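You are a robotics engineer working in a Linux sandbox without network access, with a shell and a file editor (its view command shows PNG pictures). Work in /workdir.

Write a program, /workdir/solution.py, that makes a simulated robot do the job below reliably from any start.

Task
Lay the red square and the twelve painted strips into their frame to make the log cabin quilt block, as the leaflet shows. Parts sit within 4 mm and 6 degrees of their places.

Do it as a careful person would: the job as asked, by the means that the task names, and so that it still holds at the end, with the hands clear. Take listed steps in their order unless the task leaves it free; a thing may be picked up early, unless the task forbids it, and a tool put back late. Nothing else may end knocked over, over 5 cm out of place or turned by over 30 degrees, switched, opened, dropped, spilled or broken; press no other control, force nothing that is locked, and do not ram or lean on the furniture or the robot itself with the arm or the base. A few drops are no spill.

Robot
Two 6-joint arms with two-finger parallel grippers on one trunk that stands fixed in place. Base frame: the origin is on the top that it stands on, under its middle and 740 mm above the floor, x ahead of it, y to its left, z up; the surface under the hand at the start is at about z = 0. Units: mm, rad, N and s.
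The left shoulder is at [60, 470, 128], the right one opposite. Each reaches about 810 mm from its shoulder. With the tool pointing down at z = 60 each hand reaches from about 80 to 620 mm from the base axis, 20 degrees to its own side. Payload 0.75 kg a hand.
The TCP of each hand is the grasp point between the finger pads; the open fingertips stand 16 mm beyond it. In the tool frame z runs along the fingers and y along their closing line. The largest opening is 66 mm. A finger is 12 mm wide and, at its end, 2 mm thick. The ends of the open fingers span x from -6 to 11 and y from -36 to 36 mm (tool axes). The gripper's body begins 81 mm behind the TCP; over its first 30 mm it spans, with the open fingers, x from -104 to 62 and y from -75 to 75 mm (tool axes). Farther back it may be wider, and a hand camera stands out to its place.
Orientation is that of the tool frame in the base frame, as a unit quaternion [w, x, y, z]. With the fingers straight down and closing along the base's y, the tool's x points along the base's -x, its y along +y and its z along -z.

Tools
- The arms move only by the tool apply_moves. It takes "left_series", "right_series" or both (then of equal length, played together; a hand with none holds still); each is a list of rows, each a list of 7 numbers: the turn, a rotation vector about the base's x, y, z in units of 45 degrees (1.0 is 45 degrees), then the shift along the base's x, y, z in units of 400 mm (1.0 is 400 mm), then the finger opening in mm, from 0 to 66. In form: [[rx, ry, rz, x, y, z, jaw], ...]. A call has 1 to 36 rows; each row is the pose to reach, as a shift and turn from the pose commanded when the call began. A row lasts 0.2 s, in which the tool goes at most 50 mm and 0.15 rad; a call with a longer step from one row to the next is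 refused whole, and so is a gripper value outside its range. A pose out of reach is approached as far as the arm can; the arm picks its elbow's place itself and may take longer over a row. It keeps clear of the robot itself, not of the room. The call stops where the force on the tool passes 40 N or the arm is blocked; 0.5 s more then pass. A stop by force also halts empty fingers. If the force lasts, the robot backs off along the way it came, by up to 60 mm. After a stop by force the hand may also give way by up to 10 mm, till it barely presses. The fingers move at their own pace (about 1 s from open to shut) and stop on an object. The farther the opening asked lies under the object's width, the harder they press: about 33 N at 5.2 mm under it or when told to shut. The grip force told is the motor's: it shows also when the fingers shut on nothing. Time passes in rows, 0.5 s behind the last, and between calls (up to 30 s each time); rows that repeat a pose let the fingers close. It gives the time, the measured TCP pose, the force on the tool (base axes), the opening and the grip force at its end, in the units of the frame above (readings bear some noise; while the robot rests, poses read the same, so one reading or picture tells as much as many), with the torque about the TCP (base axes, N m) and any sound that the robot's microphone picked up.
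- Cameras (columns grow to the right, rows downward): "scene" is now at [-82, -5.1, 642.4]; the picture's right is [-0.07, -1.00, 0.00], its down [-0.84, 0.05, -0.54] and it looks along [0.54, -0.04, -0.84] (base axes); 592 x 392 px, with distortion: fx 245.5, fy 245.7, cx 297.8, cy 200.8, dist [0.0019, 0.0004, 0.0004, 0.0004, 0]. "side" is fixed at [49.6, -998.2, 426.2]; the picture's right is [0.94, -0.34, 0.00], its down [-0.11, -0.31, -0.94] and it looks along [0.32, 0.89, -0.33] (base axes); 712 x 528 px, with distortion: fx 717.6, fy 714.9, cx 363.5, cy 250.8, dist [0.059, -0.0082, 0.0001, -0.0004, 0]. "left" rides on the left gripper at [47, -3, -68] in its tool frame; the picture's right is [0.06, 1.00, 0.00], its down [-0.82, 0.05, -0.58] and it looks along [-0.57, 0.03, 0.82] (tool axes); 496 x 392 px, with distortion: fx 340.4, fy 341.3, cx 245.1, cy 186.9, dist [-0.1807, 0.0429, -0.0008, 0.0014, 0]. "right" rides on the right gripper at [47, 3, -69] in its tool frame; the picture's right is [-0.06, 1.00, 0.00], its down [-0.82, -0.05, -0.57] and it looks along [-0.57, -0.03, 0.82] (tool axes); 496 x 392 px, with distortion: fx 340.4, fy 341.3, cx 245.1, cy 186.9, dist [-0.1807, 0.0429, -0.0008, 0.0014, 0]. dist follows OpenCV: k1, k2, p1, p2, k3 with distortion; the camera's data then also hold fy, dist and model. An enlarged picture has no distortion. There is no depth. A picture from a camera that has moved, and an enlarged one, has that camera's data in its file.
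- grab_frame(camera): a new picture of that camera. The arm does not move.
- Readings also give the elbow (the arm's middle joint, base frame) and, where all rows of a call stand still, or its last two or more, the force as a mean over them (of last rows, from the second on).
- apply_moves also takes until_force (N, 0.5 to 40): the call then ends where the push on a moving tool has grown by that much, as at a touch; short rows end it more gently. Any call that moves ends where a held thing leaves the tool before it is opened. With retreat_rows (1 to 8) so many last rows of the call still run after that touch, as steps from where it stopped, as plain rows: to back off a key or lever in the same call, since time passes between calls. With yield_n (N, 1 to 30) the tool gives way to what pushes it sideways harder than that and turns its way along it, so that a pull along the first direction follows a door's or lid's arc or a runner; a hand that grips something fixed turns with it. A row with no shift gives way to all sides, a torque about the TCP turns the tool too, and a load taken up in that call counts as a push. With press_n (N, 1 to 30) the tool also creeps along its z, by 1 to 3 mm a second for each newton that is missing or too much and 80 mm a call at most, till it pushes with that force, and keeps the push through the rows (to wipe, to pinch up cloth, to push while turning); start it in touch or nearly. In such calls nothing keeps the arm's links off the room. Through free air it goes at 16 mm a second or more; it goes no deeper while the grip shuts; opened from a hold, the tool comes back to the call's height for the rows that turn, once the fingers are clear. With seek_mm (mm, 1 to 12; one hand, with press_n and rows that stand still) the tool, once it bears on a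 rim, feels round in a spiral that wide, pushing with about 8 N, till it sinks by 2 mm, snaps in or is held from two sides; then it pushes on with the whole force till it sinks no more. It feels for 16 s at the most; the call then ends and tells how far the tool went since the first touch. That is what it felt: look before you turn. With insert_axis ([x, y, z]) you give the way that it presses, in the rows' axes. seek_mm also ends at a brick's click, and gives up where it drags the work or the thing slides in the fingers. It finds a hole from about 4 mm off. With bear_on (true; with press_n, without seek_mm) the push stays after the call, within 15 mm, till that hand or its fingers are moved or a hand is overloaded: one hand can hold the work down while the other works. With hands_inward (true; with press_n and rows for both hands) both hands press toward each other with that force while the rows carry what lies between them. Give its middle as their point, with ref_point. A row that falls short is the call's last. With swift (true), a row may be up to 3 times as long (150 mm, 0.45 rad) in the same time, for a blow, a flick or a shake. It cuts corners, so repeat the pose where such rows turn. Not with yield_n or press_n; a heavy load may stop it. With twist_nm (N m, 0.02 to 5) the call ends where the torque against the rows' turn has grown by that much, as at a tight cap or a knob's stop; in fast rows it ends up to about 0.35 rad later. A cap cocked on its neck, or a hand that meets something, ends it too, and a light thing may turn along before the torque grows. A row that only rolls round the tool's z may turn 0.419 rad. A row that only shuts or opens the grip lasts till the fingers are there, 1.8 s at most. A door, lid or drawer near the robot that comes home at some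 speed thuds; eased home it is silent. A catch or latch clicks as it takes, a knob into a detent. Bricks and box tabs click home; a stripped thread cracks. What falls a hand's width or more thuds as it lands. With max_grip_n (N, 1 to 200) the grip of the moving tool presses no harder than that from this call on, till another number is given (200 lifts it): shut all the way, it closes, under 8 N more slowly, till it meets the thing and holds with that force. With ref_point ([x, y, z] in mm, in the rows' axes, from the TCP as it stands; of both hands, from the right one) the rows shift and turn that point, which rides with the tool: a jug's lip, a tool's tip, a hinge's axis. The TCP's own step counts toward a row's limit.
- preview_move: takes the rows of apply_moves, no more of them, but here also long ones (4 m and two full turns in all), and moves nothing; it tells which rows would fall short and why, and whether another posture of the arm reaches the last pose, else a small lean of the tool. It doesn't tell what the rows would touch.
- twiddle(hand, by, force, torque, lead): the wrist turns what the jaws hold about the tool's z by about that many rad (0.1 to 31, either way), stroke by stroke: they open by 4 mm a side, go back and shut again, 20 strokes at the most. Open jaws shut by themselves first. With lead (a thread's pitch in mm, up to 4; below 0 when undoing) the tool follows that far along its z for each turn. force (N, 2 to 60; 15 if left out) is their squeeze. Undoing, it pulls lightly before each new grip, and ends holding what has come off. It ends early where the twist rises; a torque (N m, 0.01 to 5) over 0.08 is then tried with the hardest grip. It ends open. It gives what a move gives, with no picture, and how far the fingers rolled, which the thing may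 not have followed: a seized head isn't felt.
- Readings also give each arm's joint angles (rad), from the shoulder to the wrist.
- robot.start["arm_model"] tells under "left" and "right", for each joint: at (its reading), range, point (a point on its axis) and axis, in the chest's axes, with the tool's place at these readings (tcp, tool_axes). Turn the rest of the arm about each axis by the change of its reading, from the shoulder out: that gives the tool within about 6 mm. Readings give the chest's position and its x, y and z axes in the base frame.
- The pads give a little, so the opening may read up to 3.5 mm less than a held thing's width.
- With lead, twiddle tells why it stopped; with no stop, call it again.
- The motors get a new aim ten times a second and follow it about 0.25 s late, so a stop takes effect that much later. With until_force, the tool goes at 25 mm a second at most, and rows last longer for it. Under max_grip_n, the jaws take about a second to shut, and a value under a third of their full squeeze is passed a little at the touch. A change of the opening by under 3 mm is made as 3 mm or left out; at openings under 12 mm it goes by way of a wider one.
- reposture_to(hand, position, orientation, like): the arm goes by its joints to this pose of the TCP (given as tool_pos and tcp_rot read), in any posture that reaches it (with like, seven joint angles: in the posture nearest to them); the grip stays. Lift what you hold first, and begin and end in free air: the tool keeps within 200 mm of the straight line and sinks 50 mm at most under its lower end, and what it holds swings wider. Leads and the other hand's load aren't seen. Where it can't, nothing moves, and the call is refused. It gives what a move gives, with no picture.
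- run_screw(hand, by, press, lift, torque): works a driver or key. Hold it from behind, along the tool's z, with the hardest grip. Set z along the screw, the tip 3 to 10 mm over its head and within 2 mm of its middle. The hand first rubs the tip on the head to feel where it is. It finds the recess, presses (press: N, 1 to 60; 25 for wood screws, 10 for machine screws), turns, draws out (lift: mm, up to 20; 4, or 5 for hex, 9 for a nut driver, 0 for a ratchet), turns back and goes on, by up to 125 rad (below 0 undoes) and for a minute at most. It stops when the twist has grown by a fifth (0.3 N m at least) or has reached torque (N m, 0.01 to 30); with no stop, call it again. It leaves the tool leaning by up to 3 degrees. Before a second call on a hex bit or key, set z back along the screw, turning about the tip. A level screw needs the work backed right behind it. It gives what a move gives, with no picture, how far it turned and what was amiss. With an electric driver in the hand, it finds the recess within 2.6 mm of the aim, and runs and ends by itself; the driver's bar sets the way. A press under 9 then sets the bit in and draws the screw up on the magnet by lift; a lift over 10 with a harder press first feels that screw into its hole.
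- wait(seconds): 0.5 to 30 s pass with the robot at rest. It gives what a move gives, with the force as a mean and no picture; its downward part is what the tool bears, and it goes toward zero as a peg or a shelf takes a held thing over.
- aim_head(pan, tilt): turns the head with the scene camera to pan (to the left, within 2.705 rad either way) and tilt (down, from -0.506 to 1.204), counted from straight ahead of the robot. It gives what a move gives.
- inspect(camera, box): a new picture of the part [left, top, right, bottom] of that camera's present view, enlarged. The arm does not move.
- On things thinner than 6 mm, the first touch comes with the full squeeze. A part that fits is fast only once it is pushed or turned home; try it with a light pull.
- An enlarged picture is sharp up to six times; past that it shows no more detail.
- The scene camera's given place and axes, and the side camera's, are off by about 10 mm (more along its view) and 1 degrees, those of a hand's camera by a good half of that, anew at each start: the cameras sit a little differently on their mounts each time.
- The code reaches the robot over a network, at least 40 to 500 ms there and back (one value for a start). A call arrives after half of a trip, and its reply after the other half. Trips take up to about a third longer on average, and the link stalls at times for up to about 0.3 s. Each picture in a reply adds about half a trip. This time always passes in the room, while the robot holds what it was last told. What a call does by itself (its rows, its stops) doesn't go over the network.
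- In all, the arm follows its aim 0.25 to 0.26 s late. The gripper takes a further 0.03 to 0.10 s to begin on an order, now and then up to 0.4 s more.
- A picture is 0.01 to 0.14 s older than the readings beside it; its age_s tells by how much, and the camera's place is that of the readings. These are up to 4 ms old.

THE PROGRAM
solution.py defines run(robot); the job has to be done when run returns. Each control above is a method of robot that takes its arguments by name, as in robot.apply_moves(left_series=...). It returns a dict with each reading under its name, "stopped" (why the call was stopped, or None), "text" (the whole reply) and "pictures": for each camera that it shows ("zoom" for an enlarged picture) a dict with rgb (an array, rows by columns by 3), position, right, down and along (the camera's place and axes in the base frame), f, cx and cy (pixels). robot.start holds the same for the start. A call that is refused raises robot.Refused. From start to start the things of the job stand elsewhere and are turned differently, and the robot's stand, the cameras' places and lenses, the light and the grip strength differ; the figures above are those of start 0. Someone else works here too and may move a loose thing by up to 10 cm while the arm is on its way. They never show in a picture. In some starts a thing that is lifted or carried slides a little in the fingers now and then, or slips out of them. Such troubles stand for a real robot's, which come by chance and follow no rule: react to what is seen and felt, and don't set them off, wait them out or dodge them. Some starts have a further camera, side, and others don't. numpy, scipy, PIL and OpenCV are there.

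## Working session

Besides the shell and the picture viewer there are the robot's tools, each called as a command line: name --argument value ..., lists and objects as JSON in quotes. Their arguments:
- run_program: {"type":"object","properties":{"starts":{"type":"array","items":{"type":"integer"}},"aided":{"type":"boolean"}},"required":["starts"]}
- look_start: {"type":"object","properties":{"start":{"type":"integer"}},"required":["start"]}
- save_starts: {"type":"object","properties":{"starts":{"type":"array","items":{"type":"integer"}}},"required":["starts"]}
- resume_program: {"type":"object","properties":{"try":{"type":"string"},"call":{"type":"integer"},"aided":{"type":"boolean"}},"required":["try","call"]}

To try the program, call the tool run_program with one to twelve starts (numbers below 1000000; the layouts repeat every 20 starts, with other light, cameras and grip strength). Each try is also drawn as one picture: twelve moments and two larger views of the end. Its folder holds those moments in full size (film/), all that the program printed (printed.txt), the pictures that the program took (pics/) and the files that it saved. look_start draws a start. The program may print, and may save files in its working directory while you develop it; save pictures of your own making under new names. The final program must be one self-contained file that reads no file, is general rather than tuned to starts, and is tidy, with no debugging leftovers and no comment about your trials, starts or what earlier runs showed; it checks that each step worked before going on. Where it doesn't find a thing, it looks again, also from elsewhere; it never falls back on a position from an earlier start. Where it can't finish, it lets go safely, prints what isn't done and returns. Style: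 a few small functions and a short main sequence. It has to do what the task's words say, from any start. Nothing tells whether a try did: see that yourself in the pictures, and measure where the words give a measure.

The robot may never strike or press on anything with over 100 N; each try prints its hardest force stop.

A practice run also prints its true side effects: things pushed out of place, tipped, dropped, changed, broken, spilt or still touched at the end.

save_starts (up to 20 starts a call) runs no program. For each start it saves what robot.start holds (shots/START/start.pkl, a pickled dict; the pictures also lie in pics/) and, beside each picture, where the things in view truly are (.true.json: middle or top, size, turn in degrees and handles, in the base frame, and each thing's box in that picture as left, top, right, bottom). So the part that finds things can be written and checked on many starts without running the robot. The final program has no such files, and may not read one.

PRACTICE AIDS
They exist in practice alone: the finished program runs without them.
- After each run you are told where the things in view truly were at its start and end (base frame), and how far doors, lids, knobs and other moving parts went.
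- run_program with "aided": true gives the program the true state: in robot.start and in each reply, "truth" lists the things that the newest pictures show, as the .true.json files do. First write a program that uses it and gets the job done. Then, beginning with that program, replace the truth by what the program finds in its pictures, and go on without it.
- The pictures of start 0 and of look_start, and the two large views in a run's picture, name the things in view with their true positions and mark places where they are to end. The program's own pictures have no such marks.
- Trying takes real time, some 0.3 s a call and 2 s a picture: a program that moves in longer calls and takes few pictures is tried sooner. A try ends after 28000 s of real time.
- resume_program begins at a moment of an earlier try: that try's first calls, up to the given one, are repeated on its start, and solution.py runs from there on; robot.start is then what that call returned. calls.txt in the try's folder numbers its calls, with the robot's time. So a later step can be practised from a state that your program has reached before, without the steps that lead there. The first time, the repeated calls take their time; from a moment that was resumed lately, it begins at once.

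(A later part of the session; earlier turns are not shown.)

```bash
cd /workdir; sed -n '120,400p' all.txt | sed 's/ strip//; s/\.0//g'
```

```text
--- 7 ['scene', 'right', 'left', 'side'] [327.5, 133.5, 256.5] [310.2, -168.9, 250.3] [-0.105, 0.984] [-81.5  -8.3 643.3] 229.5 [-0, -0.1, 128]
    quilt block frame [426, -121, 23] [209, 209, 19] -94 0 [13, 32]
    center square [206, 96, 21] [44, 44, 15] 58 0 [13, 28]
    short cream [271, -133, 21] [44, 22, 15] 91 0 [13, 28]
    long cream [219, 189, 21] [66, 22, 15] -75 0 [13, 28]
    short teal [311, -445, 21] [66, 22, 15] 75 0 [13, 28]
    long teal [471, -492, 21] [88, 22, 15] 9 0 [13, 28]
    short yellow [416, 37, 21] [88, 22, 15] 1 0 [13, 28]
    long yellow [435, -260, 21] [110, 22, 15] 180 0 [13, 28]
    short blue [435, 135, 21] [110, 22, 15] -178 0 [13, 28]
    long blue [440, -370, 21] [132, 22, 15] -178 0 [13, 28]
    short pink [401, 215, 21] [132, 22, 15] 13 0 [13, 28]
    long pink [450, -315, 21] [154, 22, 15] 179 0 [13, 28]
    short purple [395, 300, 21] [154, 22, 15] -180 0 [13, 28]
    long purple [462, -439, 21] [176, 22, 15] -8 0 [13, 28]
    barn quilt project board [375, -90, 7] [880, 380, 13] -90 0 [0, 13]
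    red cloth weight [663, 238, 50] [36, 36, 20] 90 0 [40, 60]
--- 8 ['scene', 'right', 'left', 'side'] [272.3, 97.7, 277.4] [318.5, -151.8, 224.9] [-0.321, 0.927] [-81.2 -26.2 647.9] 246.7 [-0, 0.2, 127.9]
    quilt block frame [390, -90, 23] [209, 209, 19] 90 0 [13, 32]
    center square [298, 146, 21] [44, 44, 15] -35 0 [13, 28]
    short cream [231, -283, 21] [44, 22, 15] -164 0 [13, 28]
    long cream [230, -44, 21] [66, 22, 15] 109 0 [13, 28]
    short teal [190, -340, 21] [66, 22, 15] 169 0 [13, 28]
    long teal [445, -535, 19] [88, 22, 15] 141 20 [-1, 39]
    short yellow [420, 62, 21] [88, 22, 15] 160 0 [13, 28]
    long yellow [340, -301, 21] [110, 22, 15] -100 0 [13, 28]
    short blue [435, 135, 21] [110, 22, 15] -178 0 [13, 28]
    long blue [440, -370, 21] [132, 22, 15] -178 0 [13, 28]
    short pink [413, 223, 21] [132, 22, 15] -24 0 [13, 28]
    long pink [450, -315, 21] [154, 22, 15] 179 0 [13, 28]
    short purple [395, 300, 21] [154, 22, 15] -180 0 [13, 28]
    long purple [333, -451, 21] [176, 22, 15] 6 0 [13, 28]
    barn quilt project board [375, -90, 7] [880, 380, 13] -90 0 [0, 13]
    log cabin leaflet [738, -85, 133] [420, 193, 265] -91 0 [0, 265]
--- 9 ['scene', 'right', 'left', 'side'] [294.2, 197.6, 298.2] [347.1, -53.8, 223.6] [-0.124, 0.986] [-81.7  -9.7 643.1] 277.8 [-0, 0.1, 127.8]
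    quilt block frame [428, -17, 23] [209, 209, 19] -175 0 [13, 32]
    center square [204, 106, 21] [44, 44, 15] 119 0 [13, 28]
    short cream [233, -186, 21] [44, 22, 15] -171 0 [13, 28]
    long cream [199, 208, 21] [66, 22, 15] 68 0 [13, 28]
    short teal [230, -115, 21] [66, 22, 15] -73 0 [13, 28]
    long teal [399, -473, 21] [88, 22, 15] -118 0 [13, 28]
    short yellow [316, 169, 21] [88, 22, 15] 32 0 [13, 28]
    long yellow [436, -193, 21] [110, 22, 15] 176 0 [13, 28]
    short blue [435, 185, 21] [110, 22, 15] -178 0 [13, 28]
    long blue [440, -320, 21] [132, 22, 15] -178 0 [13, 28]
    short pink [378, 301, 21] [132, 22, 15] -6 0 [13, 28]
    long pink [450, -265, 21] [154, 22, 15] 179 0 [13, 28]
    short purple [395, 350, 21] [154, 22, 15] -180 0 [13, 28]
    long purple [405, -375, 21] [176, 22, 15] 179 0 [13, 28]
    barn quilt project board [375, -40, 7] [880, 380, 13] -90 0 [0, 13]
    log cabin leaflet [692, -59, 133] [420, 193, 265] -86 0 [0, 265]
--- 10 ['scene', 'right', 'left', 'side'] [330.5, 123.6, 224.5] [362.7, -206.9, 225] [-0.288, 0.932] [-80.6 -23.6 647.6] 260.3 [0, 0.2, 127.9]
    quilt block frame [390, -90, 23] [209, 209, 19] 90 0 [13, 32]
    center square [190, 203, 21] [44, 44, 15] -129 0 [13, 28]
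    short cream [266, -234, 21] [44, 22, 15] 52 0 [13, 28]
    long cream [290, 262, 21] [66, 22, 15] -6 0 [13, 28]
    short teal [257, -412, 21] [66, 22, 15] 80 0 [13, 28]
    long teal [473, -521, 21] [88, 22, 15] -61 0 [13, 28]
    short yellow [319, 117, 21] [88, 22, 15] -157 0 [13, 28]
    long yellow [330, -299, 21] [110, 22, 15] 82 0 [13, 28]
    short blue [541, -21, 21] [110, 22, 15] -76 0 [13, 28]
    long blue [440, -370, 21] [132, 22, 15] -178 0 [13, 28]
    short pink [440, 190, 21] [132, 22, 15] -179 0 [13, 28]
    long pink [450, -315, 21] [154, 22, 15] 179 0 [13, 28]
    short purple [485, 132, 21] [154, 22, 15] 6 0 [13, 28]
    long purple [405, -425, 21] [176, 22, 15] 179 0 [13, 28]
    barn quilt project board [375, -90, 7] [880, 380, 13] -90 0 [0, 13]
    red cloth weight [663, 238, 50] [36, 36, 20] 90 0 [40, 60]
--- 11 ['scene', 'right', 'left', 'side'] [363.6, 205.8, 225.8] [318.3, -152.2, 253.8] [-0.164, 0.866] [-74.  -14.2 653.1] 272.9 [-0, -0, 127.9]
    quilt block frame [424, -116, 23] [209, 209, 19] 174 0 [13, 32]
    center square [222, 70, 21] [44, 44, 15] -15 0 [13, 28]
    short cream [190, -76, 21] [44, 22, 15] 86 0 [13, 28]
    long cream [225, 255, 21] [66, 22, 15] -139 0 [13, 28]
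    short teal [216, -214, 21] [66, 22, 15] 40 0 [13, 28]
    long teal [527, -441, 21] [88, 22, 15] 103 0 [13, 28]
    short yellow [397, 57, 21] [88, 22, 15] -135 0 [13, 28]
    long yellow [376, -275, 21] [110, 22, 15] 10 0 [13, 28]
    short blue [449, 193, 21] [110, 22, 15] 132 0 [13, 28]
    long blue [345, -374, 21] [132, 22, 15] -168 0 [13, 28]
    short pink [535, 183, 21] [132, 22, 15] -105 0 [13, 28]
    long pink [420, -542, 16] [154, 22, 15] -11 22 [-1, 33]
    short purple [327, 333, 21] [154, 22, 15] -117 0 [13, 28]
    long purple [405, -425, 21] [176, 22, 15] 179 0 [13, 28]
    barn quilt project board [375, -90, 7] [880, 380, 13] -90 0 [0, 13]
    red cloth weight [663, 238, 50] [36, 36, 20] 90 0 [40, 60]
--- 12 ['scene', 'right', 'left', 'side'] [347.1, 233.1, 255.9] [335.7, -104.4, 223.8] [-089, 0.97] [-80.4  -7.1 644.3] 277.2 [-0.1, -0, 127.9]
    quilt block frame [392, -42, 23] [209, 209, 19] 90 0 [13, 32]
    center square [227, 59, 21] [44, 44, 15] 6 0 [13, 28]
    short cream [243, -139, 21] [44, 22, 15] -95 0 [13, 28]
    long cream [190, 180, 21] [66, 22, 15] -73 0 [13, 28]
    short teal [271, -265, 21] [66, 22, 15] 133 0 [13, 28]
    long teal [493, -453, 21] [88, 22, 15] 107 0 [13, 28]
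    short yellow [370, 117, 21] [88, 22, 15] 155 0 [13, 28]
    long yellow [478, -215, 21] [110, 22, 15] -174 0 [13, 28]
    short blue [435, 184, 21] [110, 22, 15] -178 0 [13, 28]
    long blue [444, -321, 21] [132, 22, 15] -178 0 [13, 28]
    short pink [535, 216, 21] [132, 22, 15] 80 0 [13, 28]
    long pink [453, -266, 21] [154, 22, 15] 179 0 [13, 28]
    short purple [346, 365, 21] [154, 22, 15] -98 0 [13, 28]
    long purple [409, -377, 21] [176, 22, 15] 179 0 [13, 28]
    barn quilt project board [377, -42, 7] [880, 380, 13] -90 0 [0, 13]
    red cloth weight [663, 288, 50] [36, 36, 20] 90 0 [40, 60]
--- 13 ['scene', 'right', 'left', 'side'] [318.1, 153.8, 224.8] [332.1, -116.7, 224.4] [-0.201, 152] [-87.7 -14.7 638.1] 261.2 [0, 0, 127.8]
    quilt block frame [390, -90, 23] [209, 209, 19] 90 0 [13, 32]
    center square [210, 197, 21] [44, 44, 15] 78 0 [13, 28]
    short cream [209, -175, 21] [44, 22, 15] -166 0 [13, 28]
    long cream [217, 117, 21] [66, 22, 15] 112 0 [13, 28]
    short teal [191, -313, 21] [66, 22, 15] -171 0 [13, 28]
    long teal [397, -526, 21] [88, 22, 15] -57 0 [13, 28]
    short yellow [476, 121, 21] [88, 22, 15] 49 0 [13, 28]
    long yellow [522, -6, 21] [110, 22, 15] 88 0 [13, 28]
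    short blue [322, 188, 21] [110, 22, 15] 175 0 [13, 28]
    long blue [440, -370, 21] [132, 22, 15] -178 0 [13, 28]
    short pink [501, 253, 21] [132, 22, 15] 30 0 [13, 28]
    long pink [450, -315, 21] [154, 22, 15] 179 0 [13, 28]
    short purple [333, 264, 21] [154, 22, 15] -173 0 [13, 28]
    long purple [330, -468, 21] [176, 22, 15] -94 0 [13, 28]
    barn quilt project board [375, -90, 7] [880, 380, 13] -90 0 [0, 13]
    red cloth weight [663, 238, 50] [36, 36, 20] 90 0 [40, 60]
--- 14 ['scene', 'right', 'left', 'side'] [335.6, 109.4, 223.6] [321.4, -142.9, 224.2] [-0.129, 0.972] [-80.7 -10.3 644.3] 228.1 [0.1, 0.1, 127.9]
    quilt block frame [388, -103, 23] [209, 209, 19] 92 0 [13, 32]
    center square [194, -143, 21] [44, 44, 15] -40 0 [13, 28]
    short cream [240, -326, 21] [44, 22, 15] -12 0 [13, 28]
    long cream [252, 244, 21] [66, 22, 15] 179 0 [13, 28]
    short teal [277, -437, 21] [66, 22, 15] -94 0 [13, 28]
    long teal [490, -518, 21] [88, 22, 15] -169 0 [13, 28]
    short yellow [428, 68, 21] [88, 22, 15] 179 0 [13, 28]
    long yellow [458, -273, 21] [110, 22, 15] -160 0 [13, 28]
    short blue [430, 210, 21] [110, 22, 15] -114 0 [13, 28]
    long blue [445, -381, 21] [132, 22, 15] -177 0 [13, 28]
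    short pink [521, 181, 21] [132, 22, 15] -92 0 [13, 28]
    long pink [454, -326, 21] [154, 22, 15] -180 0 [13, 28]
    short purple [382, 287, 21] [154, 22, 15] -178 0 [13, 28]
    long purple [412, -437, 21] [176, 22, 15] -180 0 [13, 28]
    barn quilt project board [373, -103, 7] [880, 380, 13] -88 0 [0, 13]
    red cloth weight [663, 238, 50] [36, 36, 20] 90 0 [40, 60]
--- 15 ['scene', 'right', 'left', 'side'] [330.3, 123.8, 225.1] [315.2, -156.4, 225.3] [-0.108, 0.876] [-74.   -9.3 652.3] 227.9 [-0.2, 0, 127.9]
    quilt block frame [411, -83, 23] [209, 209, 19] 82 0 [13, 32]
    center square [181, 57, 19] [44, 44, 15] 81 32 [-1, 39]
    short cream [225, -259, 21] [44, 22, 15] 64 0 [13, 28]
    long cream [235, 195, 21] [66, 22, 15] 28 0 [13, 28]
    short teal [234, -333, 21] [66, 22, 15] -180 0 [13, 28]
    long teal [438, -536, 19] [88, 22, 15] -123 17 [0, 39]
    short yellow [509, 75, 21] [88, 22, 15] -156 0 [13, 28]
    long yellow [508, -230, 21] [110, 22, 15] -179 0 [13, 28]
    short blue [435, 135, 21] [110, 22, 15] -178 0 [13, 28]
    long blue [489, -379, 21] [132, 22, 15] 178 0 [13, 28]
    short pink [506, 241, 21] [132, 22, 15] 28 0 [13, 28]
    long pink [419, -319, 21] [154, 22, 15] -11 0 [13, 28]
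    short purple [328, 274, 21] [154, 22, 15] -88 0 [13, 28]
    long purple [405, -425, 21] [176, 22, 15] 179 0 [13, 28]
    barn quilt project board [375, -90, 7] [880, 380, 13] -90 0 [0, 13]
    red cloth weight [663, 238, 50] [36, 36, 20] 90 0 [40, 60]
--- 16 ['scene', 'right', 'left', 'side'] [275.8, 87, 275.4] [325.6, -133.7, 224.8] [-0.11, 107] [-83.2  -8.5 641.5] 266.1 [0.1, 0.2, 128]
    quilt block frame [339, -86, 23] [209, 209, 19] 163 0 [13, 32]
    center square [290, 234, 21] [44, 44, 15] 38 0 [13, 28]
    short cream [242, -341, 21] [44, 22, 15] -172 0 [13, 28]
    long cream [186, 86, 21] [66, 22, 15] 0 0 [13, 28]
    short teal [269, -395, 21] [66, 22, 15] 7 0 [13, 28]
    long teal [375, -514, 21] [88, 22, 15] -91 0 [13, 28]
    short yellow [527, 68, 21] [88, 22, 15] -157 0 [13, 28]
    long yellow [435, -260, 21] [110, 22, 15] 180 0 [13, 28]
    short blue [435, 135, 21] [110, 22, 15] -178 0 [13, 28]
    long blue [440, -370, 21] [132, 22, 15] -178 0 [13, 28]
    short pink [407, 257, 21] [132, 22, 15] -173 0 [13, 28]
    long pink [450, -315, 21] [154, 22, 15] 179 0 [13, 28]
    short purple [395, 300, 21] [154, 22, 15] -180 0 [13, 28]
    long purple [405, -425, 21] [176, 22, 15] 179 0 [13, 28]
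    barn quilt project board [375, -90, 7] [880, 380, 13] -90 0 [0, 13]
    log cabin leaflet [737, -94, 133] [420, 193, 265] -88 0 [0, 265]
--- 17 ['scene', 'right', 'left', 'side'] [358.8, 213.9, 225] [272.5, -92.4, 270.5] [-052, 0.981] [-80.9  -4.1 643.5] 281 [0.1, 0.1, 128]
    quilt block frame [390, 10, 23] [209, 209, 19] 90 0 [13, 32]
    center square [220, 322, 21] [44, 44, 15] -130 0 [13, 28]
    short cream [245, -117, 21] [44, 22, 15] 129 0 [13, 28]
    long cream [217, 216, 21] [66, 22, 15] 93 0 [13, 28]
    short teal [186, -54, 21] [66, 22, 15] -109 0 [13, 28]
    long teal [321, -328, 21] [88, 22, 15] -146 0 [13, 28]
    short yellow [528, 34, 21] [88, 22, 15] -76 0 [13, 28]
    long yellow [381, -154, 21] [110, 22, 15] -169 0 [13, 28]
    short blue [435, 235, 21] [110, 22, 15] -178 0 [13, 28]
    long blue [469, -303, 21] [132, 22, 15] -176 0 [13, 28]
    short pink [440, 290, 21] [132, 22, 15] -179 0 [13, 28]
    long pink [410, -223, 21] [154, 22, 15] -178 0 [13, 28]
    short purple [395, 400, 21] [154, 22, 15] -180 0 [13, 28]
    long purple [452, -440, 17] [176, 22, 15] -10 22 [-1, 34]
    barn quilt project board [375, 10, 7] [880, 380, 13] -90 0 [0, 13]
    red cloth weight [663, 338, 50] [36, 36, 20] 90 0 [40, 60]
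--- 18 ['scene', 'right', 'left', 'side'] [315.4, 159.5, 245.9] [332.8, -115.9, 260.6] [-0.267, 1.154] [-96.8 -17.3 631.1] 226.7 [-0, -0, 128]
    quilt block frame [390, -90, 23] [209, 209, 19] 90 0 [13, 32]
    center square [288, 132, 21] [44, 44, 15] 141 0 [13, 28]
    short cream [210, -381, 21] [44, 22, 15] -32 0 [13, 28]
    long cream [214, 236, 21] [66, 22, 15] -148 0 [13, 28]
    short teal [214, -322, 21] [66, 22, 15] 13 0 [13, 28]
    long teal [439, -444, 21] [88, 22, 15] -58 0 [13, 28]
    short yellow [314, 49, 21] [88, 22, 15] -173 0 [13, 28]
    long yellow [434, -229, 21] [110, 22, 15] 6 0 [13, 28]
    short blue [435, 135, 21] [110, 22, 15] -178 0 [13, 28]
    long blue [440, -370, 21] [132, 22, 15] -178 0 [13, 28]
    short pink [398, 211, 21] [132, 22, 15] -8 0 [13, 28]
    long pink [450, -315, 21] [154, 22, 15] 179 0 [13, 28]
    short purple [327, 342, 21] [154, 22, 15] 60 0 [13, 28]
    long purple [333, -521, 21] [176, 22, 15] 1 0 [13, 28]
    barn quilt project board [375, -90, 7] [880, 380, 13] -90 0 [0, 13]
    red cloth weight [663, 238, 50] [36, 36, 20] 90 0 [40, 60]
--- 19 ['scene', 'right', 'left', 'side'] [333.3, 115.5, 223.9] [324.3, -136, 223.9] [-0.124, 0.829] [-71.2 -11.  656.4] 275.8 [0.2, -0.1, 127.9]
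    quilt block frame [390, -90, 23] [209, 209, 19] 90 0 [13, 32]
    center square [244, 291, 21] [44, 44, 15] -44 0 [13, 28]
    short cream [220, -232, 21] [44, 22, 15] -13 0 [13, 28]
    long cream [253, 96, 21] [66, 22, 15] -144 0 [13, 28]
    short teal [290, -247, 21] [66, 22, 15] -174 0 [13, 28]
    long teal [387, -499, 21] [88, 22, 15] 44 0 [13, 28]
    short yellow [329, 97, 21] [88, 22, 15] 103 0 [13, 28]
    long yellow [435, -260, 21] [110, 22, 15] 180 0 [13, 28]
    short blue [435, 135, 21] [110, 22, 15] -178 0 [13, 28]
    long blue [440, -370, 21] [132, 22, 15] -178 0 [13, 28]
    short pink [550, 92, 21] [132, 22, 15] -91 0 [13, 28]
    long pink [450, -315, 21] [154, 22, 15] 179 0 [13, 28]
    short purple [376, 275, 21] [154, 22, 15] 180 0 [13, 28]
    long purple [405, -425, 21] [176, 22, 15] 179 0 [13, 28]
    barn quilt project board [375, -90, 7] [880, 380, 13] -90 0 [0, 13]
    red cloth weight [663, 238, 50] [36, 36, 20] 90 0 [40, 60]
```

View /workdir/pics/sheet0.png

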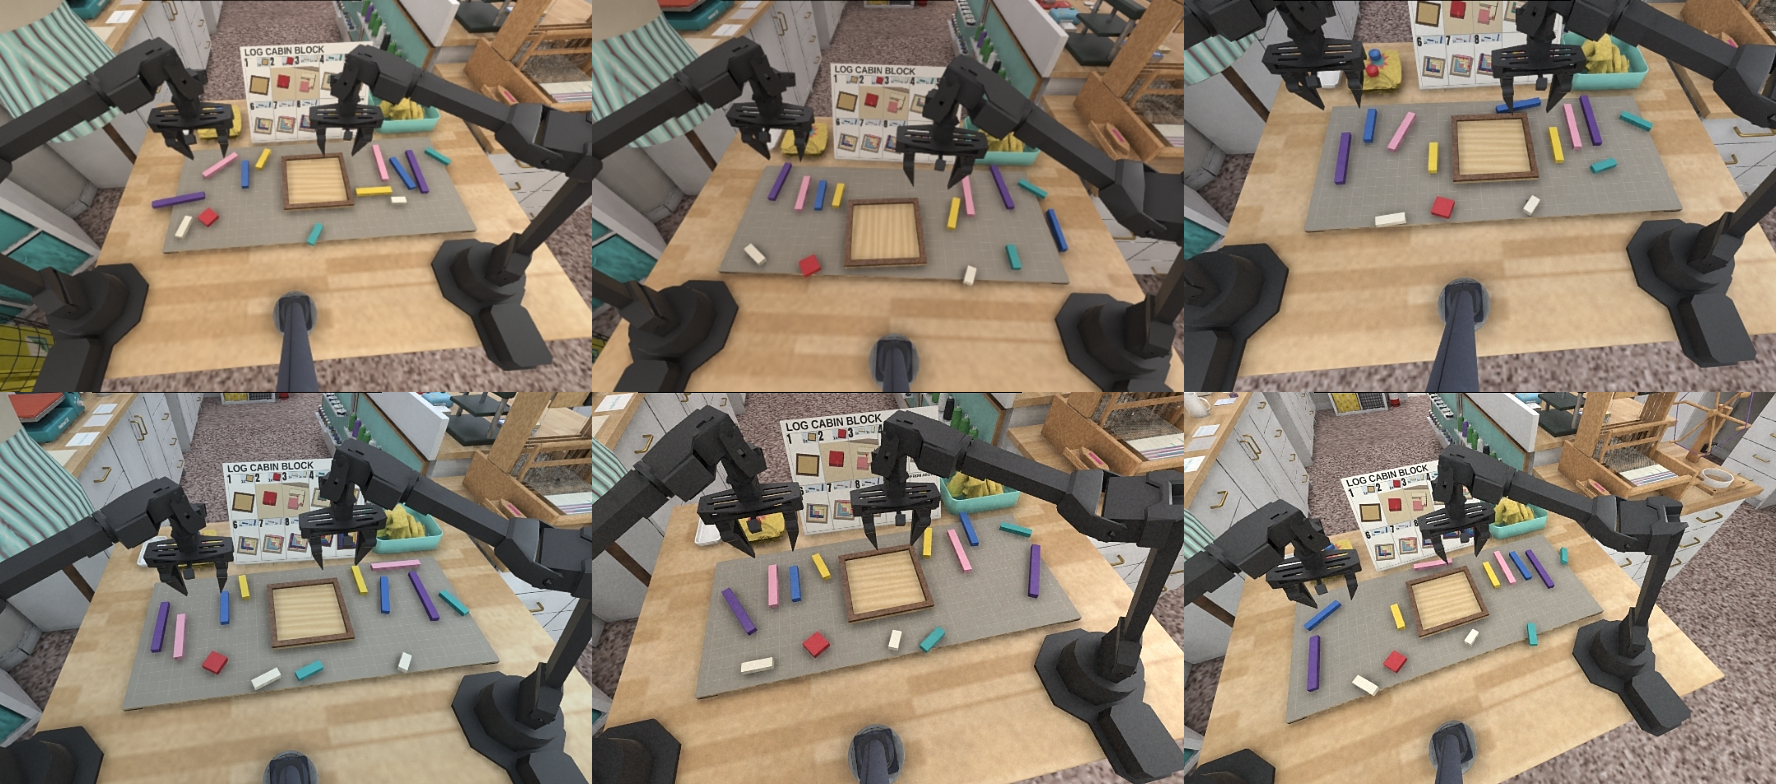

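View /workdir/pics/sheet1.png

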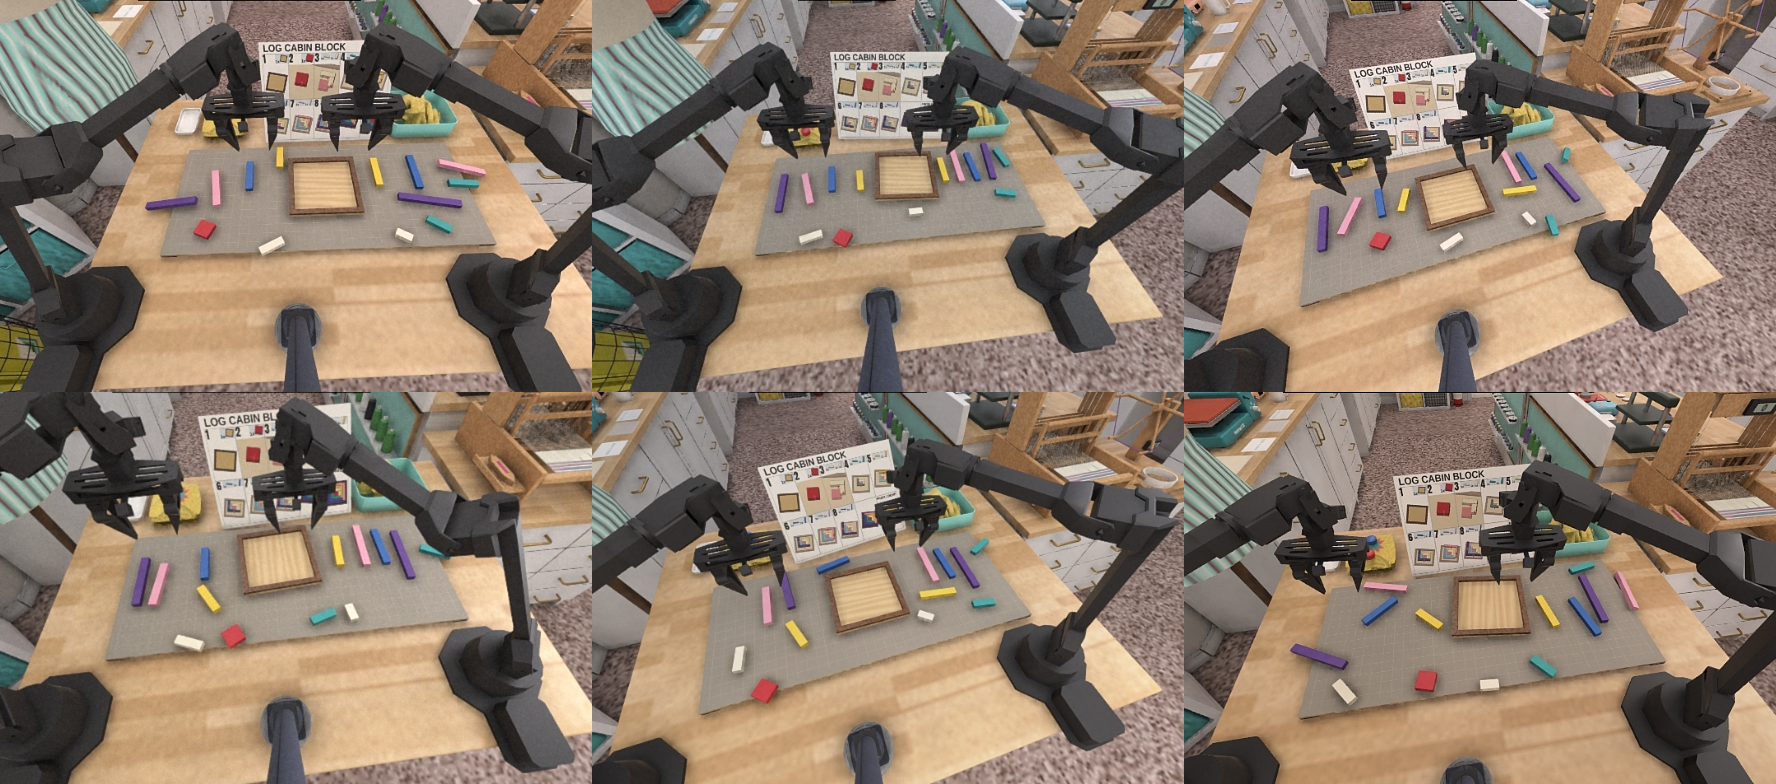

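View /workdir/pics/sheet2.png

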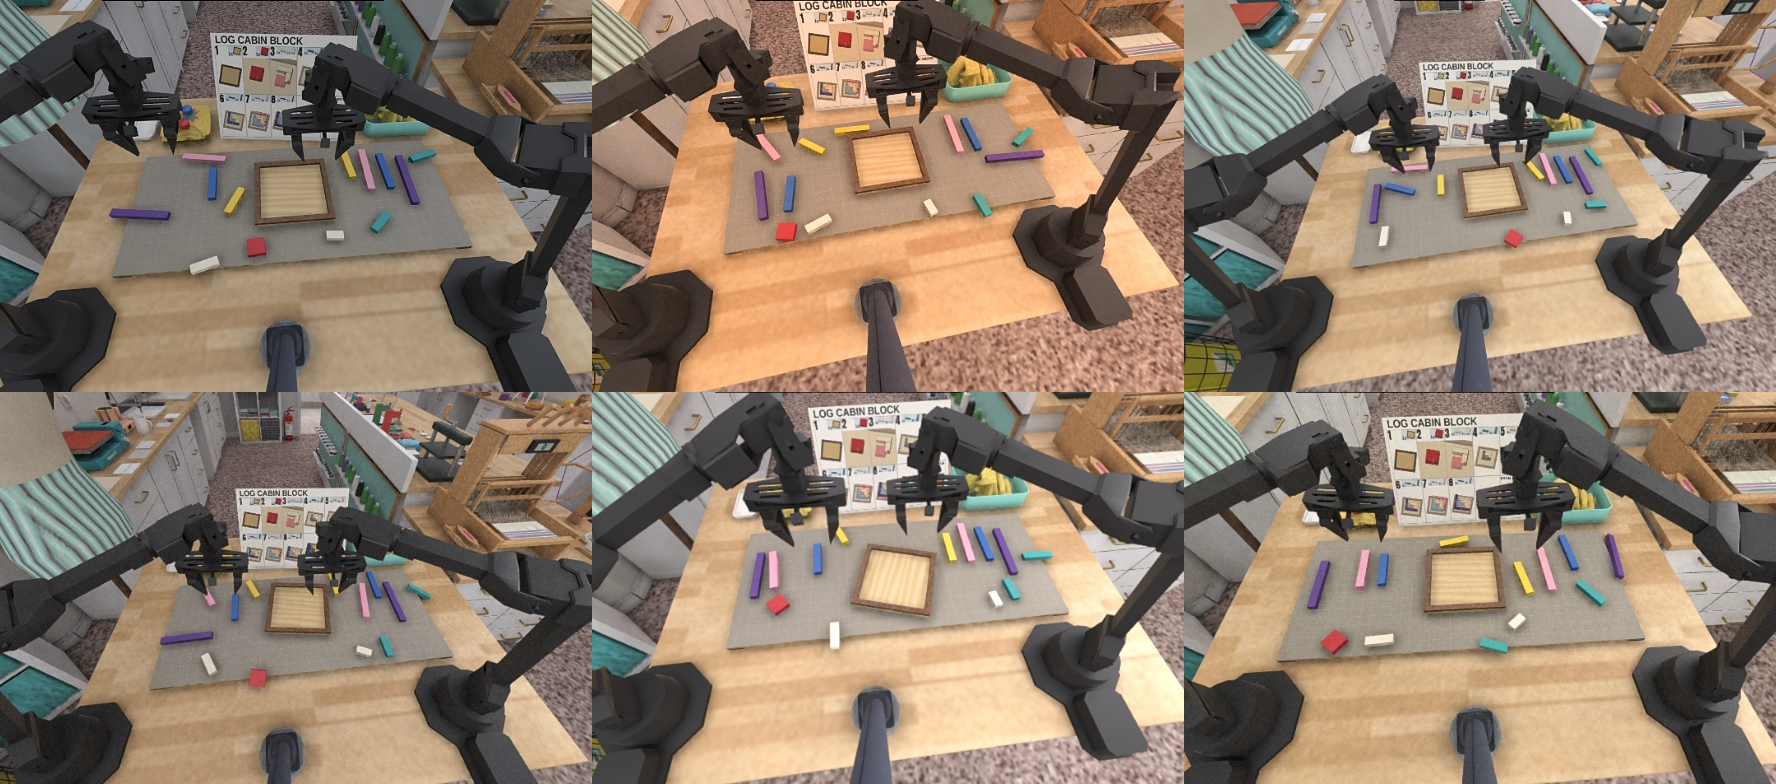

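```bash
cd /workdir; cat > solution.py <<'EOF'
import numpy as np, pickle
def run(robot):
    n=6
    L=[[0,0,0,0,200*(i+1)/n/400,0,66] for i in range(n)]
    R=[[0,0,0,0,-250*(i+1)/n/400,0,66] for i in range(n)]
    r=robot.apply_moves(left_series=L,right_series=R)
    print(r['text']); print(r.keys(), r['pictures'].keys())
    r=robot.aim_head(pan=-0.11,tilt=0.62)
    print(r['text']); print(r.keys(), r['pictures'].keys())
    r=robot.grab_frame(camera='scene')
    print(r['text']); print(r.keys(), r['pictures'].keys())
    p=r['pictures']['scene']
    def proj(X):
        d=np.array(X)-p['position']; return p['cx']+p['f']*d@p['right']/(d@p['along']), p['cy']+p['f']*d@p['down']/(d@p['along'])
    a=proj([790,130,270]); b=proj([600,-310,0])
    print(a,b)
    x0,y0,x1,y1=int(a[0])-8,int(a[1])-8,int(b[0])+8,int(b[1])+8
    r=robot.inspect(camera='scene',box=[x0,y0,x1,y1])
    print(r['text']); print({k:(v if k!='rgb' else v.shape) for k,v in r['pictures']['zoom'].items()})
    xm=(x0+x1)//2; ym=(y0+y1)//2
    for bx in ([x0,y0,xm+5,ym+5],[xm-5,y0,x1,ym+5],[x0,ym-5,xm+5,y1],[xm-5,ym-5,x1,y1]):
        r=robot.inspect(camera='scene',box=bx)
    r=robot.inspect(camera='side',box=[430,80,712,340])
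    print({k:(v if k!='rgb' else v.shape) for k,v in r['pictures']['zoom'].items()})
    r=robot.inspect(camera='left',box=[0,0,496,392])
    print({k:(v if k!='rgb' else v.shape) for k,v in r['pictures']['zoom'].items()})
    r=robot.inspect(camera='left',box=[100,100,300,200])
    print({k:(v if k!='rgb' else v.shape) for k,v in r['pictures']['zoom'].items()})
    print([a for a in dir(robot) if not a.startswith('_')])
EOF
```

```text
(no output)
```

run_program --starts '[0]' --aided true

```text
start 0: the program ran to its end; ended at 7 s after 11 calls; force stops 0; side effects: none; picture: runs/002_start0/film.png
truly, at the start (base frame, mm): quilt block frame middle [390.0, -90.0, 23.0], turned 90.0 degrees; center square middle [280.0, 235.0, 21.0], turned 137.0 degrees; short cream strip middle [294.0, -331.0, 21.0], turned -93.0 degrees; long cream strip middle [253.0, 299.0, 21.0], turned 164.0 degrees; short teal strip middle [203.0, -69.0, 21.0], turned -32.0 degrees; long teal strip middle [461.0, -518.0, 21.0], turned 39.0 degrees; short yellow strip middle [495.0, 76.0, 21.0], turned -22.0 degrees; long yellow strip middle [334.0, -265.0, 21.0], turned -90.0 degrees; short blue strip middle [435.0, 135.0, 21.0], turned -178.0 degrees; long blue strip middle [400.0, -375.0, 21.0], turned -167.0 degrees; short pink strip middle [479.0, 218.0, 21.0], turned -49.0 degrees; long pink strip middle [450.0, -315.0, 21.0], turned 179.0 degrees; short purple strip middle [348.0, 332.0, 21.0], turned 99.0 degrees; long purple strip middle [405.0, -425.0, 21.0], turned 179.0 degrees; barn quilt project board middle [375.0, -90.0, 7.0], turned -90.0 degrees; log cabin leaflet middle [690.0, -90.0, 133.0], turned -90.0 degrees
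truly, at the end (base frame, mm): quilt block frame middle [390.0, -90.0, 23.0], turned 90.0 degrees; center square middle [280.0, 235.0, 21.0], turned 137.0 degrees; short cream strip middle [294.0, -331.0, 21.0], turned -93.0 degrees; long cream strip middle [253.0, 299.0, 21.0], turned 164.0 degrees; short teal strip middle [203.0, -69.0, 21.0], turned -32.0 degrees; long teal strip middle [461.0, -518.0, 21.0], turned 39.0 degrees; short yellow strip middle [495.0, 76.0, 21.0], turned -22.0 degrees; long yellow strip middle [334.0, -265.0, 21.0], turned -90.0 degrees; short blue strip middle [435.0, 135.0, 21.0], turned -178.0 degrees; long blue strip middle [400.0, -375.0, 21.0], turned -167.0 degrees; short pink strip middle [479.0, 218.0, 21.0], turned -49.0 degrees; long pink strip middle [450.0, -315.0, 21.0], turned 179.0 degrees; short purple strip middle [348.0, 332.0, 21.0], turned 99.0 degrees; long purple strip middle [405.0, -425.0, 21.0], turned 179.0 degrees; barn quilt project board middle [375.0, -90.0, 7.0], turned -90.0 degrees; red cloth weight middle [663.0, 238.0, 50.0], turned 90.0 degrees
axes', 'head pan, tilt', 'truth', 'pictures']) dict_keys([])
t: 3.4
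left_tool_pos: [308.8, 374.0, 259.1]
left_tcp_rot: [-0.007, 0.002, 1.0, 0.003]
left_wrist_force: [3.9, -2.5, 2.2]
left_ft_torque: [0.05, -0.03, 0.11]
left_width: 65.9
left_gripper_force: 0.0
left_joint angles: [0.368, -0.291, 0.0, 1.775, 0.002, 1.674, 0.363]
left_elbow: [33.0, 479.9, 432.9]
right_tool_pos: [328.5, -382.5, 226.7]
right_tcp_rot: [-0.01, -0.004, 1.0, -0.003]
right_wrist_force: [6.2, 2.9, 2.6]
right_ft_torque: [-0.03, 0.01, -0.08]
right_width: 65.9
right_gripper_force: 0.1
right_joint angles: [0.314, -0.237, 0.0, 1.833, 0.002, 1.569, 0.305]
right_elbow: [47.9, -474.2, 434.2]
chest position: [0.1, -0.1, 128.1]
chest axes: [[1.0, 0.0, 0.0], [0.0, 1.0, 0.0], [0.0, 0.0, 1.0]]
head pan, tilt: [-0.108, 0.62]
dict_keys(['stopped', 'text', 't', 'left_tool_pos', 'left_tcp_rot', 'left_wrist_force', 'left_ft_torque', 'left_width', 'left_gripper_force', 'left_joint angles', 'left_elbow', 'right_tool_pos', 'right_tcp_rot', 'right_wrist_force', 'right_ft_torque', 'right_width', 'right_gripper_force', 'right_joint angles', 'right_elbow', 'chest position', 'chest axes', 'head pan, tilt', 'truth', 'pictures']) dict_keys([])
taken
dict_keys(['stopped', 'text', 'taken', 'truth', 'pictures']) dict_keys(['scene'])
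(np.float64(235.22708175198517), np.float64(160.29270422150825)) (np.float64(355.8775260365144), np.float64(239.75119623951946))
4.13 times; it has an f, cx and cy of its own
{'position': array([-60.5, -10.9, 676.4]), 'right': array([-0.1086, -0.9941,  0.    ]), 'down': array([-0.5766,  0.063 , -0.8146]), 'along': array([ 0.8097, -0.0885, -0.5801]), 'f': 1014.4, 'cx': 307.6, 'cy': 201.6, 'age_s': 0.033, 'rgb': (393, 592, 3)}
{'position': array([  49.6, -998.2,  426.2]), 'right': array([ 0.9402, -0.3407,  0.    ]), 'down': array([-0.1119, -0.3087, -0.9445]), 'along': array([ 0.3218,  0.8881, -0.3284]), 'f': 1450.5, 'cx': -45.6, 'cy': 345.2, 'age_s': 0.03, 'rgb': (526, 712, 3)}
{'position': array([262.6, 372.4, 327.9]), 'right': array([-0.0561,  0.9984,  0.0047]), 'down': array([0.8249, 0.0438, 0.5636]), 'along': array([ 0.5625,  0.0356, -0.826 ]), 'f': 284.4, 'cx': 246.1, 'cy': 183.2, 'age_s': 0.036, 'rgb': (388, 496, 3)}
{'position': array([262.5, 372.4, 327.9]), 'right': array([-0.0562,  0.9984,  0.0047]), 'down': array([0.825 , 0.0438, 0.5635]), 'along': array([ 0.5624,  0.0356, -0.8261]), 'f': 811.6, 'cx': 363.1, 'cy': 285.9, 'age_s': 0.043, 'rgb': (388, 496, 3)}
['Refused', 'start']
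```

```bash
cd /workdir; ls -R runs/002_start0; cat runs/002_start0/calls.txt; head -c 1500 runs/002_start0/printed.txt
```

```text
runs/002_start0:
calls.txt
film
film.png
pics
printed.txt
solution.py

runs/002_start0/film:
00_0s.png
01_0s.png
02_0s.png
03_4s.png
04_4s.png
05_4s.png
06_4s.png
07_4s.png
08_4s.png
09_7s.png
10_7s.png
11_7s.png

runs/002_start0/pics:
000_left.json
000_left.png
000_right.json
000_right.png
000_scene.json
000_scene.png
000_side.json
000_side.png
003_scene.json
003_scene.png
004_zoom.json
004_zoom.png
005_zoom.json
005_zoom.png
006_zoom.json
006_zoom.png
007_zoom.json
007_zoom.png
008_zoom.json
008_zoom.png
009_zoom.json
009_zoom.png
010_zoom.json
010_zoom.png
011_zoom.json
011_zoom.png
1 1.9 s apply_moves
2 3.4 s aim_head
3 3.7 s grab_frame
4 4.0 s inspect
5 4.4 s inspect
6 4.8 s inspect
7 5.1 s inspect
8 5.5 s inspect
9 5.8 s inspect
10 6.2 s inspect
11 6.5 s inspect
t: 1.9
left_tool_pos: [309.2, 373.8, 259.6]
left_tcp_rot: [-0.006, 0.001, 1.0, 0.002]
left_wrist_force: [4.5, -2.8, 1.4]
left_ft_torque: [0.02, -0.1, 0.11]
left_width: 65.9
left_gripper_force: 0.0
left_joint angles: [0.368, -0.291, 0.0, 1.772, 0.0, 1.674, 0.365]
left_elbow: [33.0, 479.9, 432.9]
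right_tool_pos: [329.3, -381.7, 227.0]
right_tcp_rot: [-0.011, -0.002, 1.0, -0.003]
right_wrist_force: [4.8, 2.0, 2.7]
right_ft_torque: [0.05, -0.02, -0.12]
right_width: 65.9
right_gripper_force: 0.1
right_joint angles: [0.316, -0.236, 0.0, 1.829, 0.002, 1.569, 0.311]
right_elbow: [47.9, -474.2, 434.2]
left joints allow a turn about the tool's z of: [3.316, -2.618]
right joints allow a turn about the tool's z of: [2.618, -3.316]
chest position: [0.1, -0.1, 128.1]
chest axes: [[1.0, 0.0, 0.0], [0.0, 1.0, 0.0], [0.0, 0.0, 1.0]]
head pan, tilt: [-0.065, 0.995]
dict_keys(['stopped', 'text', 't', 'left_tool_pos', 'left_tcp_rot', 'left_wrist_force', 'left_ft_torque', 'left_width', 'left_gripper_force', 'left_joint angles', 'left_elbow', 'right_tool_pos', 'right_tcp_rot', 'right_wrist_force', 'right_ft_torque', 'right_width', 'right_gripper_force', 'right_joint angles', 'right_elbow', "left joints allow a turn about the tool's z of", "right joints allow a turn about the tool's z of", 'chest position', 'chest axes', 'head pan, tilt', 'truth', 'pictures']) dict_keys([])
t: 3.4
left_tool_pos: [308.8, 374.0, 259.1]
left_tcp_rot: [-0.007, 0.002, 1.0, 0.003]
left_wrist_force: [3.9, -2.5, 2.2]
left_
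```

View /workdir/runs/002_start0/pics/004_zoom.png

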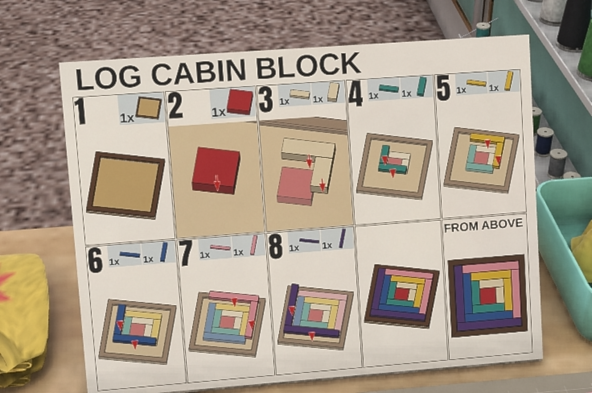

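```bash
cd /workdir; python3 -c "
from PIL import Image
W=Image.new('RGB',(592*2,393*2))
for i in range(4):
    W.paste(Image.open(f'runs/002_start0/pics/00{5+i}_zoom.png'),(592*(i%2),393*(i//2)))
W=W.resize((1776,1179),Image.LANCZOS)
W.save('pics/leaf.png')
"
```

```text
(no output)
```

View /workdir/pics/leaf.png

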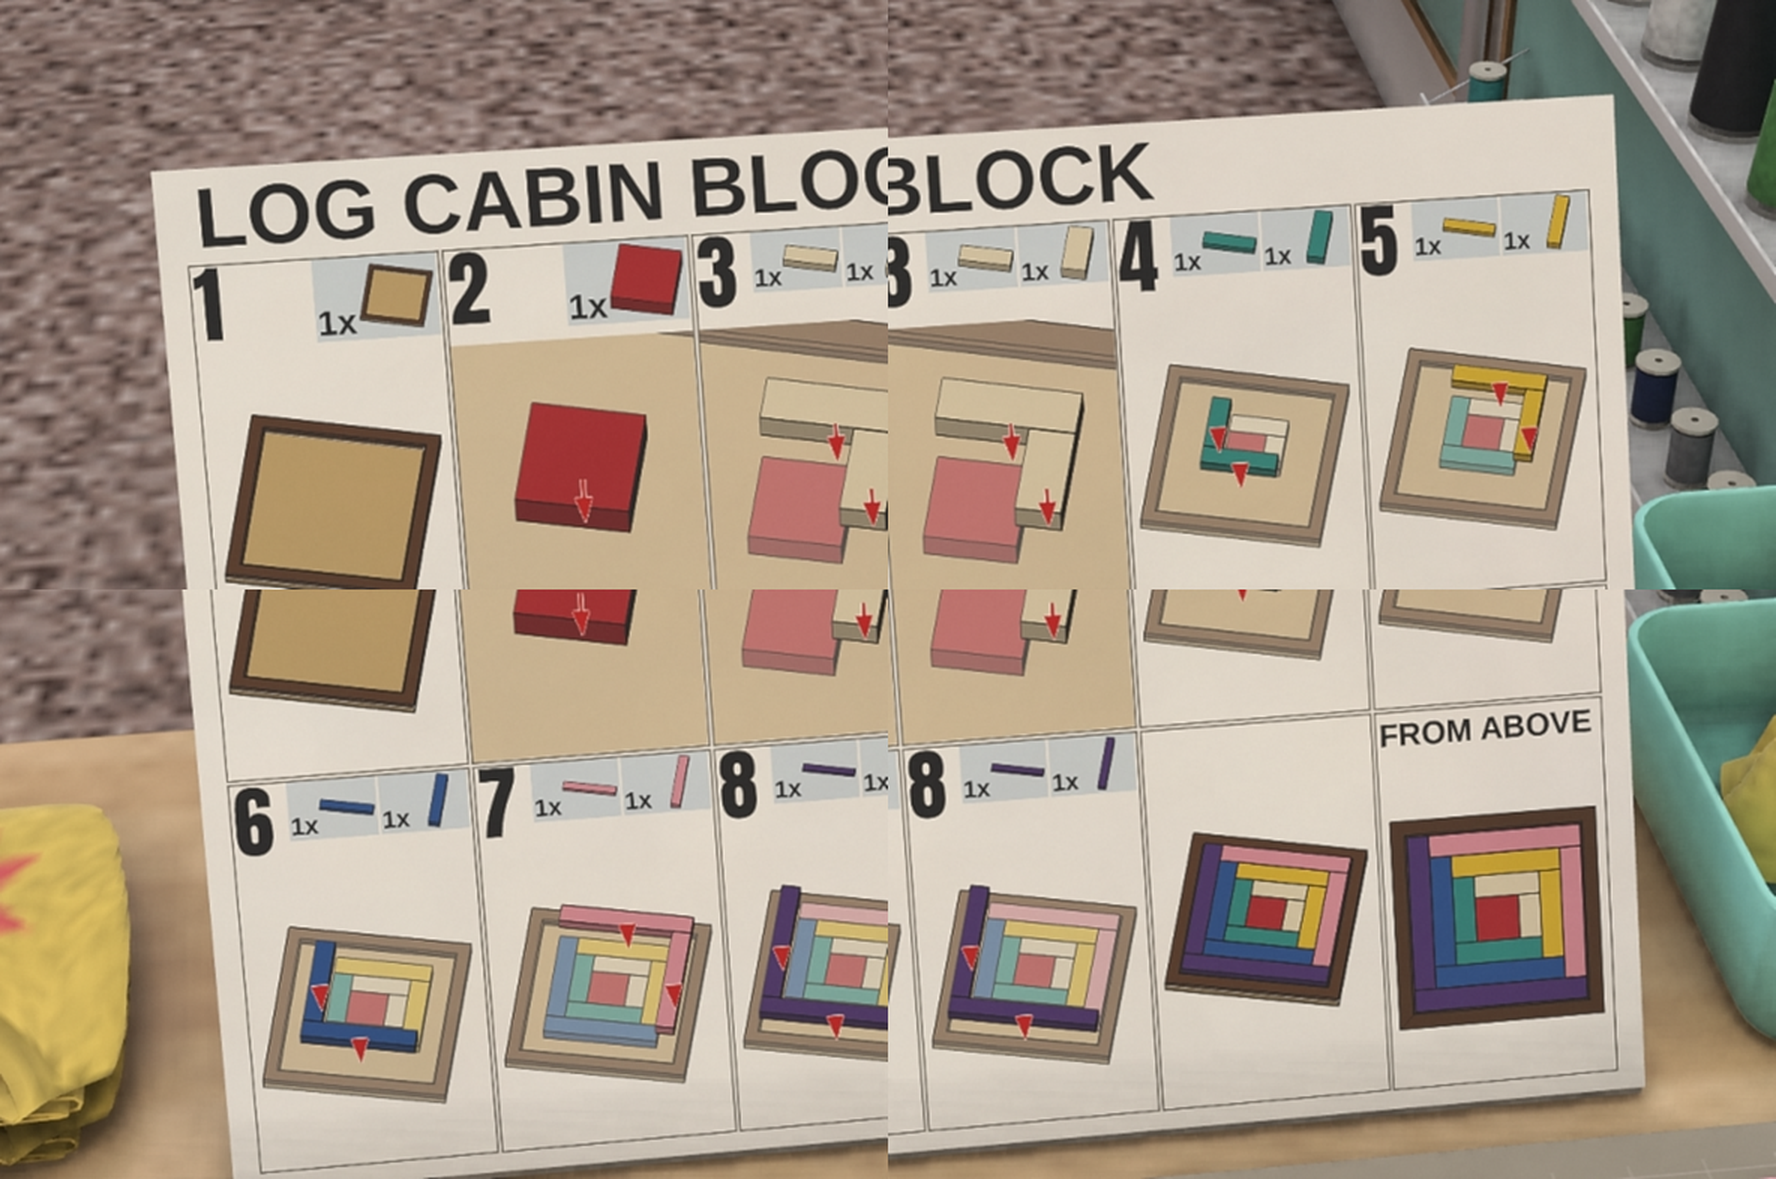

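```bash
cd /workdir; mkdir -p dev; cat > dev/lib0.py <<'EOF'
import numpy as np, pickle
from scipy.spatial.transform import Rotation as Rot
np.set_printoptions(precision=2,suppress=True,linewidth=200)
DOWN=np.diag([-1.,1,-1])
def down(yaw): return Rot.from_euler('z',yaw,degrees=True).as_matrix()@DOWN
class Arm:
    def __init__(s,robot,hand):
        s.robot=robot; s.hand=hand; s.take(robot.start); s.cp=s.p.copy(); s.cR=s.R.copy(); s.jaw=66; s.log=[]
    def take(s,r):
        s.r=r; s.p=np.array(r[s.hand+'_tool_pos']); q=r[s.hand+'_tcp_rot']; s.R=Rot.from_quat(q,scalar_first=True).as_matrix()
        s.q=np.array(r[s.hand+'_joint angles']); s.F=np.array(r[s.hand+'_wrist_force'])
    def go(s,p=None,R=None,jaw=None,step=40,hold=0,**kw):
        p=s.cp if p is None else np.array(p,float); R=s.cR if R is None else R
        if jaw is not None: s.jaw=jaw
        d=p-s.cp; w=Rot.from_matrix(R@s.cR.T).as_rotvec()
        n=int(max(1,np.ceil(np.linalg.norm(d)/step),np.ceil(np.linalg.norm(w)/0.14)))
        rows=[[*(w*(i+1)/n/(np.pi/4)),*(d*(i+1)/n/400),s.jaw] for i in range(n)]
        rows+= [rows[-1]]*hold
        r=s.robot.apply_moves(**{s.hand+'_series':[[float(v) for v in x] for x in rows]},**kw)
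        s.cp=p.copy(); s.cR=R.copy(); s.take(r); return r
    def wait(s,t):
        s.take(s.robot.wait(seconds=t))
    def say(s,tag=''):
        print(tag,'t',s.r['t'],'cmd',s.cp,'err',s.p-s.cp,'rot',Rot.from_matrix(s.R@s.cR.T).as_rotvec(degrees=True),'F',s.F,'w',s.r[s.hand+'_width'],s.r[s.hand+'_gripper_force'],s.r['stopped'])
    def pic(s,tag,box=None):
        r=s.robot.grab_frame(camera=s.hand) if box is None else s.robot.inspect(camera=s.hand,box=box)
        pc=r['pictures'][s.hand if box is None else 'zoom']
        s.log.append(dict(tag=tag,pic=pc,p=s.p,R=s.R,q=s.q,cp=s.cp,cR=s.cR,truth=r.get('truth'),w=s.r[s.hand+'_width']))
        return pc
EOF
cat > dev/e1.py <<'EOF'
def run(robot):
    a=Arm(robot,'right'); l=Arm(robot,'left')
    l.go([250,400,250])
    a.go([340,-90,160],down(0)); a.say('start')
    for i in range(3): a.wait(0.5); a.say('wait')
    a.wait(3); a.say('wait3')
    a.pic('f')
    for ax in range(3):
        for sg in (1,-1):
            for i in range(8):
                d=np.zeros(3); d[ax]=sg*0.7
                a.go(a.cp+d); a.say(f'ax{ax}')
            a.wait(2); a.say('wait')
            a.pic(f'ax{ax}{sg}')
    for sg in (1,-1):
        for i in range(6):
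            a.go(R=Rot.from_euler('z',0.4*sg,degrees=True).as_matrix()@a.cR); a.say('yaw')
    for k in range(3):
        a.go([340,-90,100],down(0),step=10); a.say('down')
        a.go([340,-90,160],down(0),step=10); a.say('up')
    a.go([340,-90,130],down(0),jaw=22,hold=5); a.say('up')
    a.pic('jaw22')
    a.go(jaw=0,hold=5); a.say('up')
    a.pic('jaw0')
    r=robot.aim_head(pan=-0.2,tilt=0.95)
    a.go([250,-400,250],jaw=66)
    p=robot.grab_frame(camera='scene')['pictures']['scene']
    d=np.array([390,-90,25])-p['position']; u,v=p['cx']+p['f']*d@p['right']/(d@p['along']), p['cy']+p['f']*d@p['down']/(d@p['along'])
    r=robot.inspect(camera='scene',box=[int(u-52),int(v-35),int(u+52),int(v+35)])
    pickle.dump(a.log,open('log.pkl','wb'))
EOF
cat dev/lib0.py dev/e1.py > solution.py
```

```text
(no output)
```

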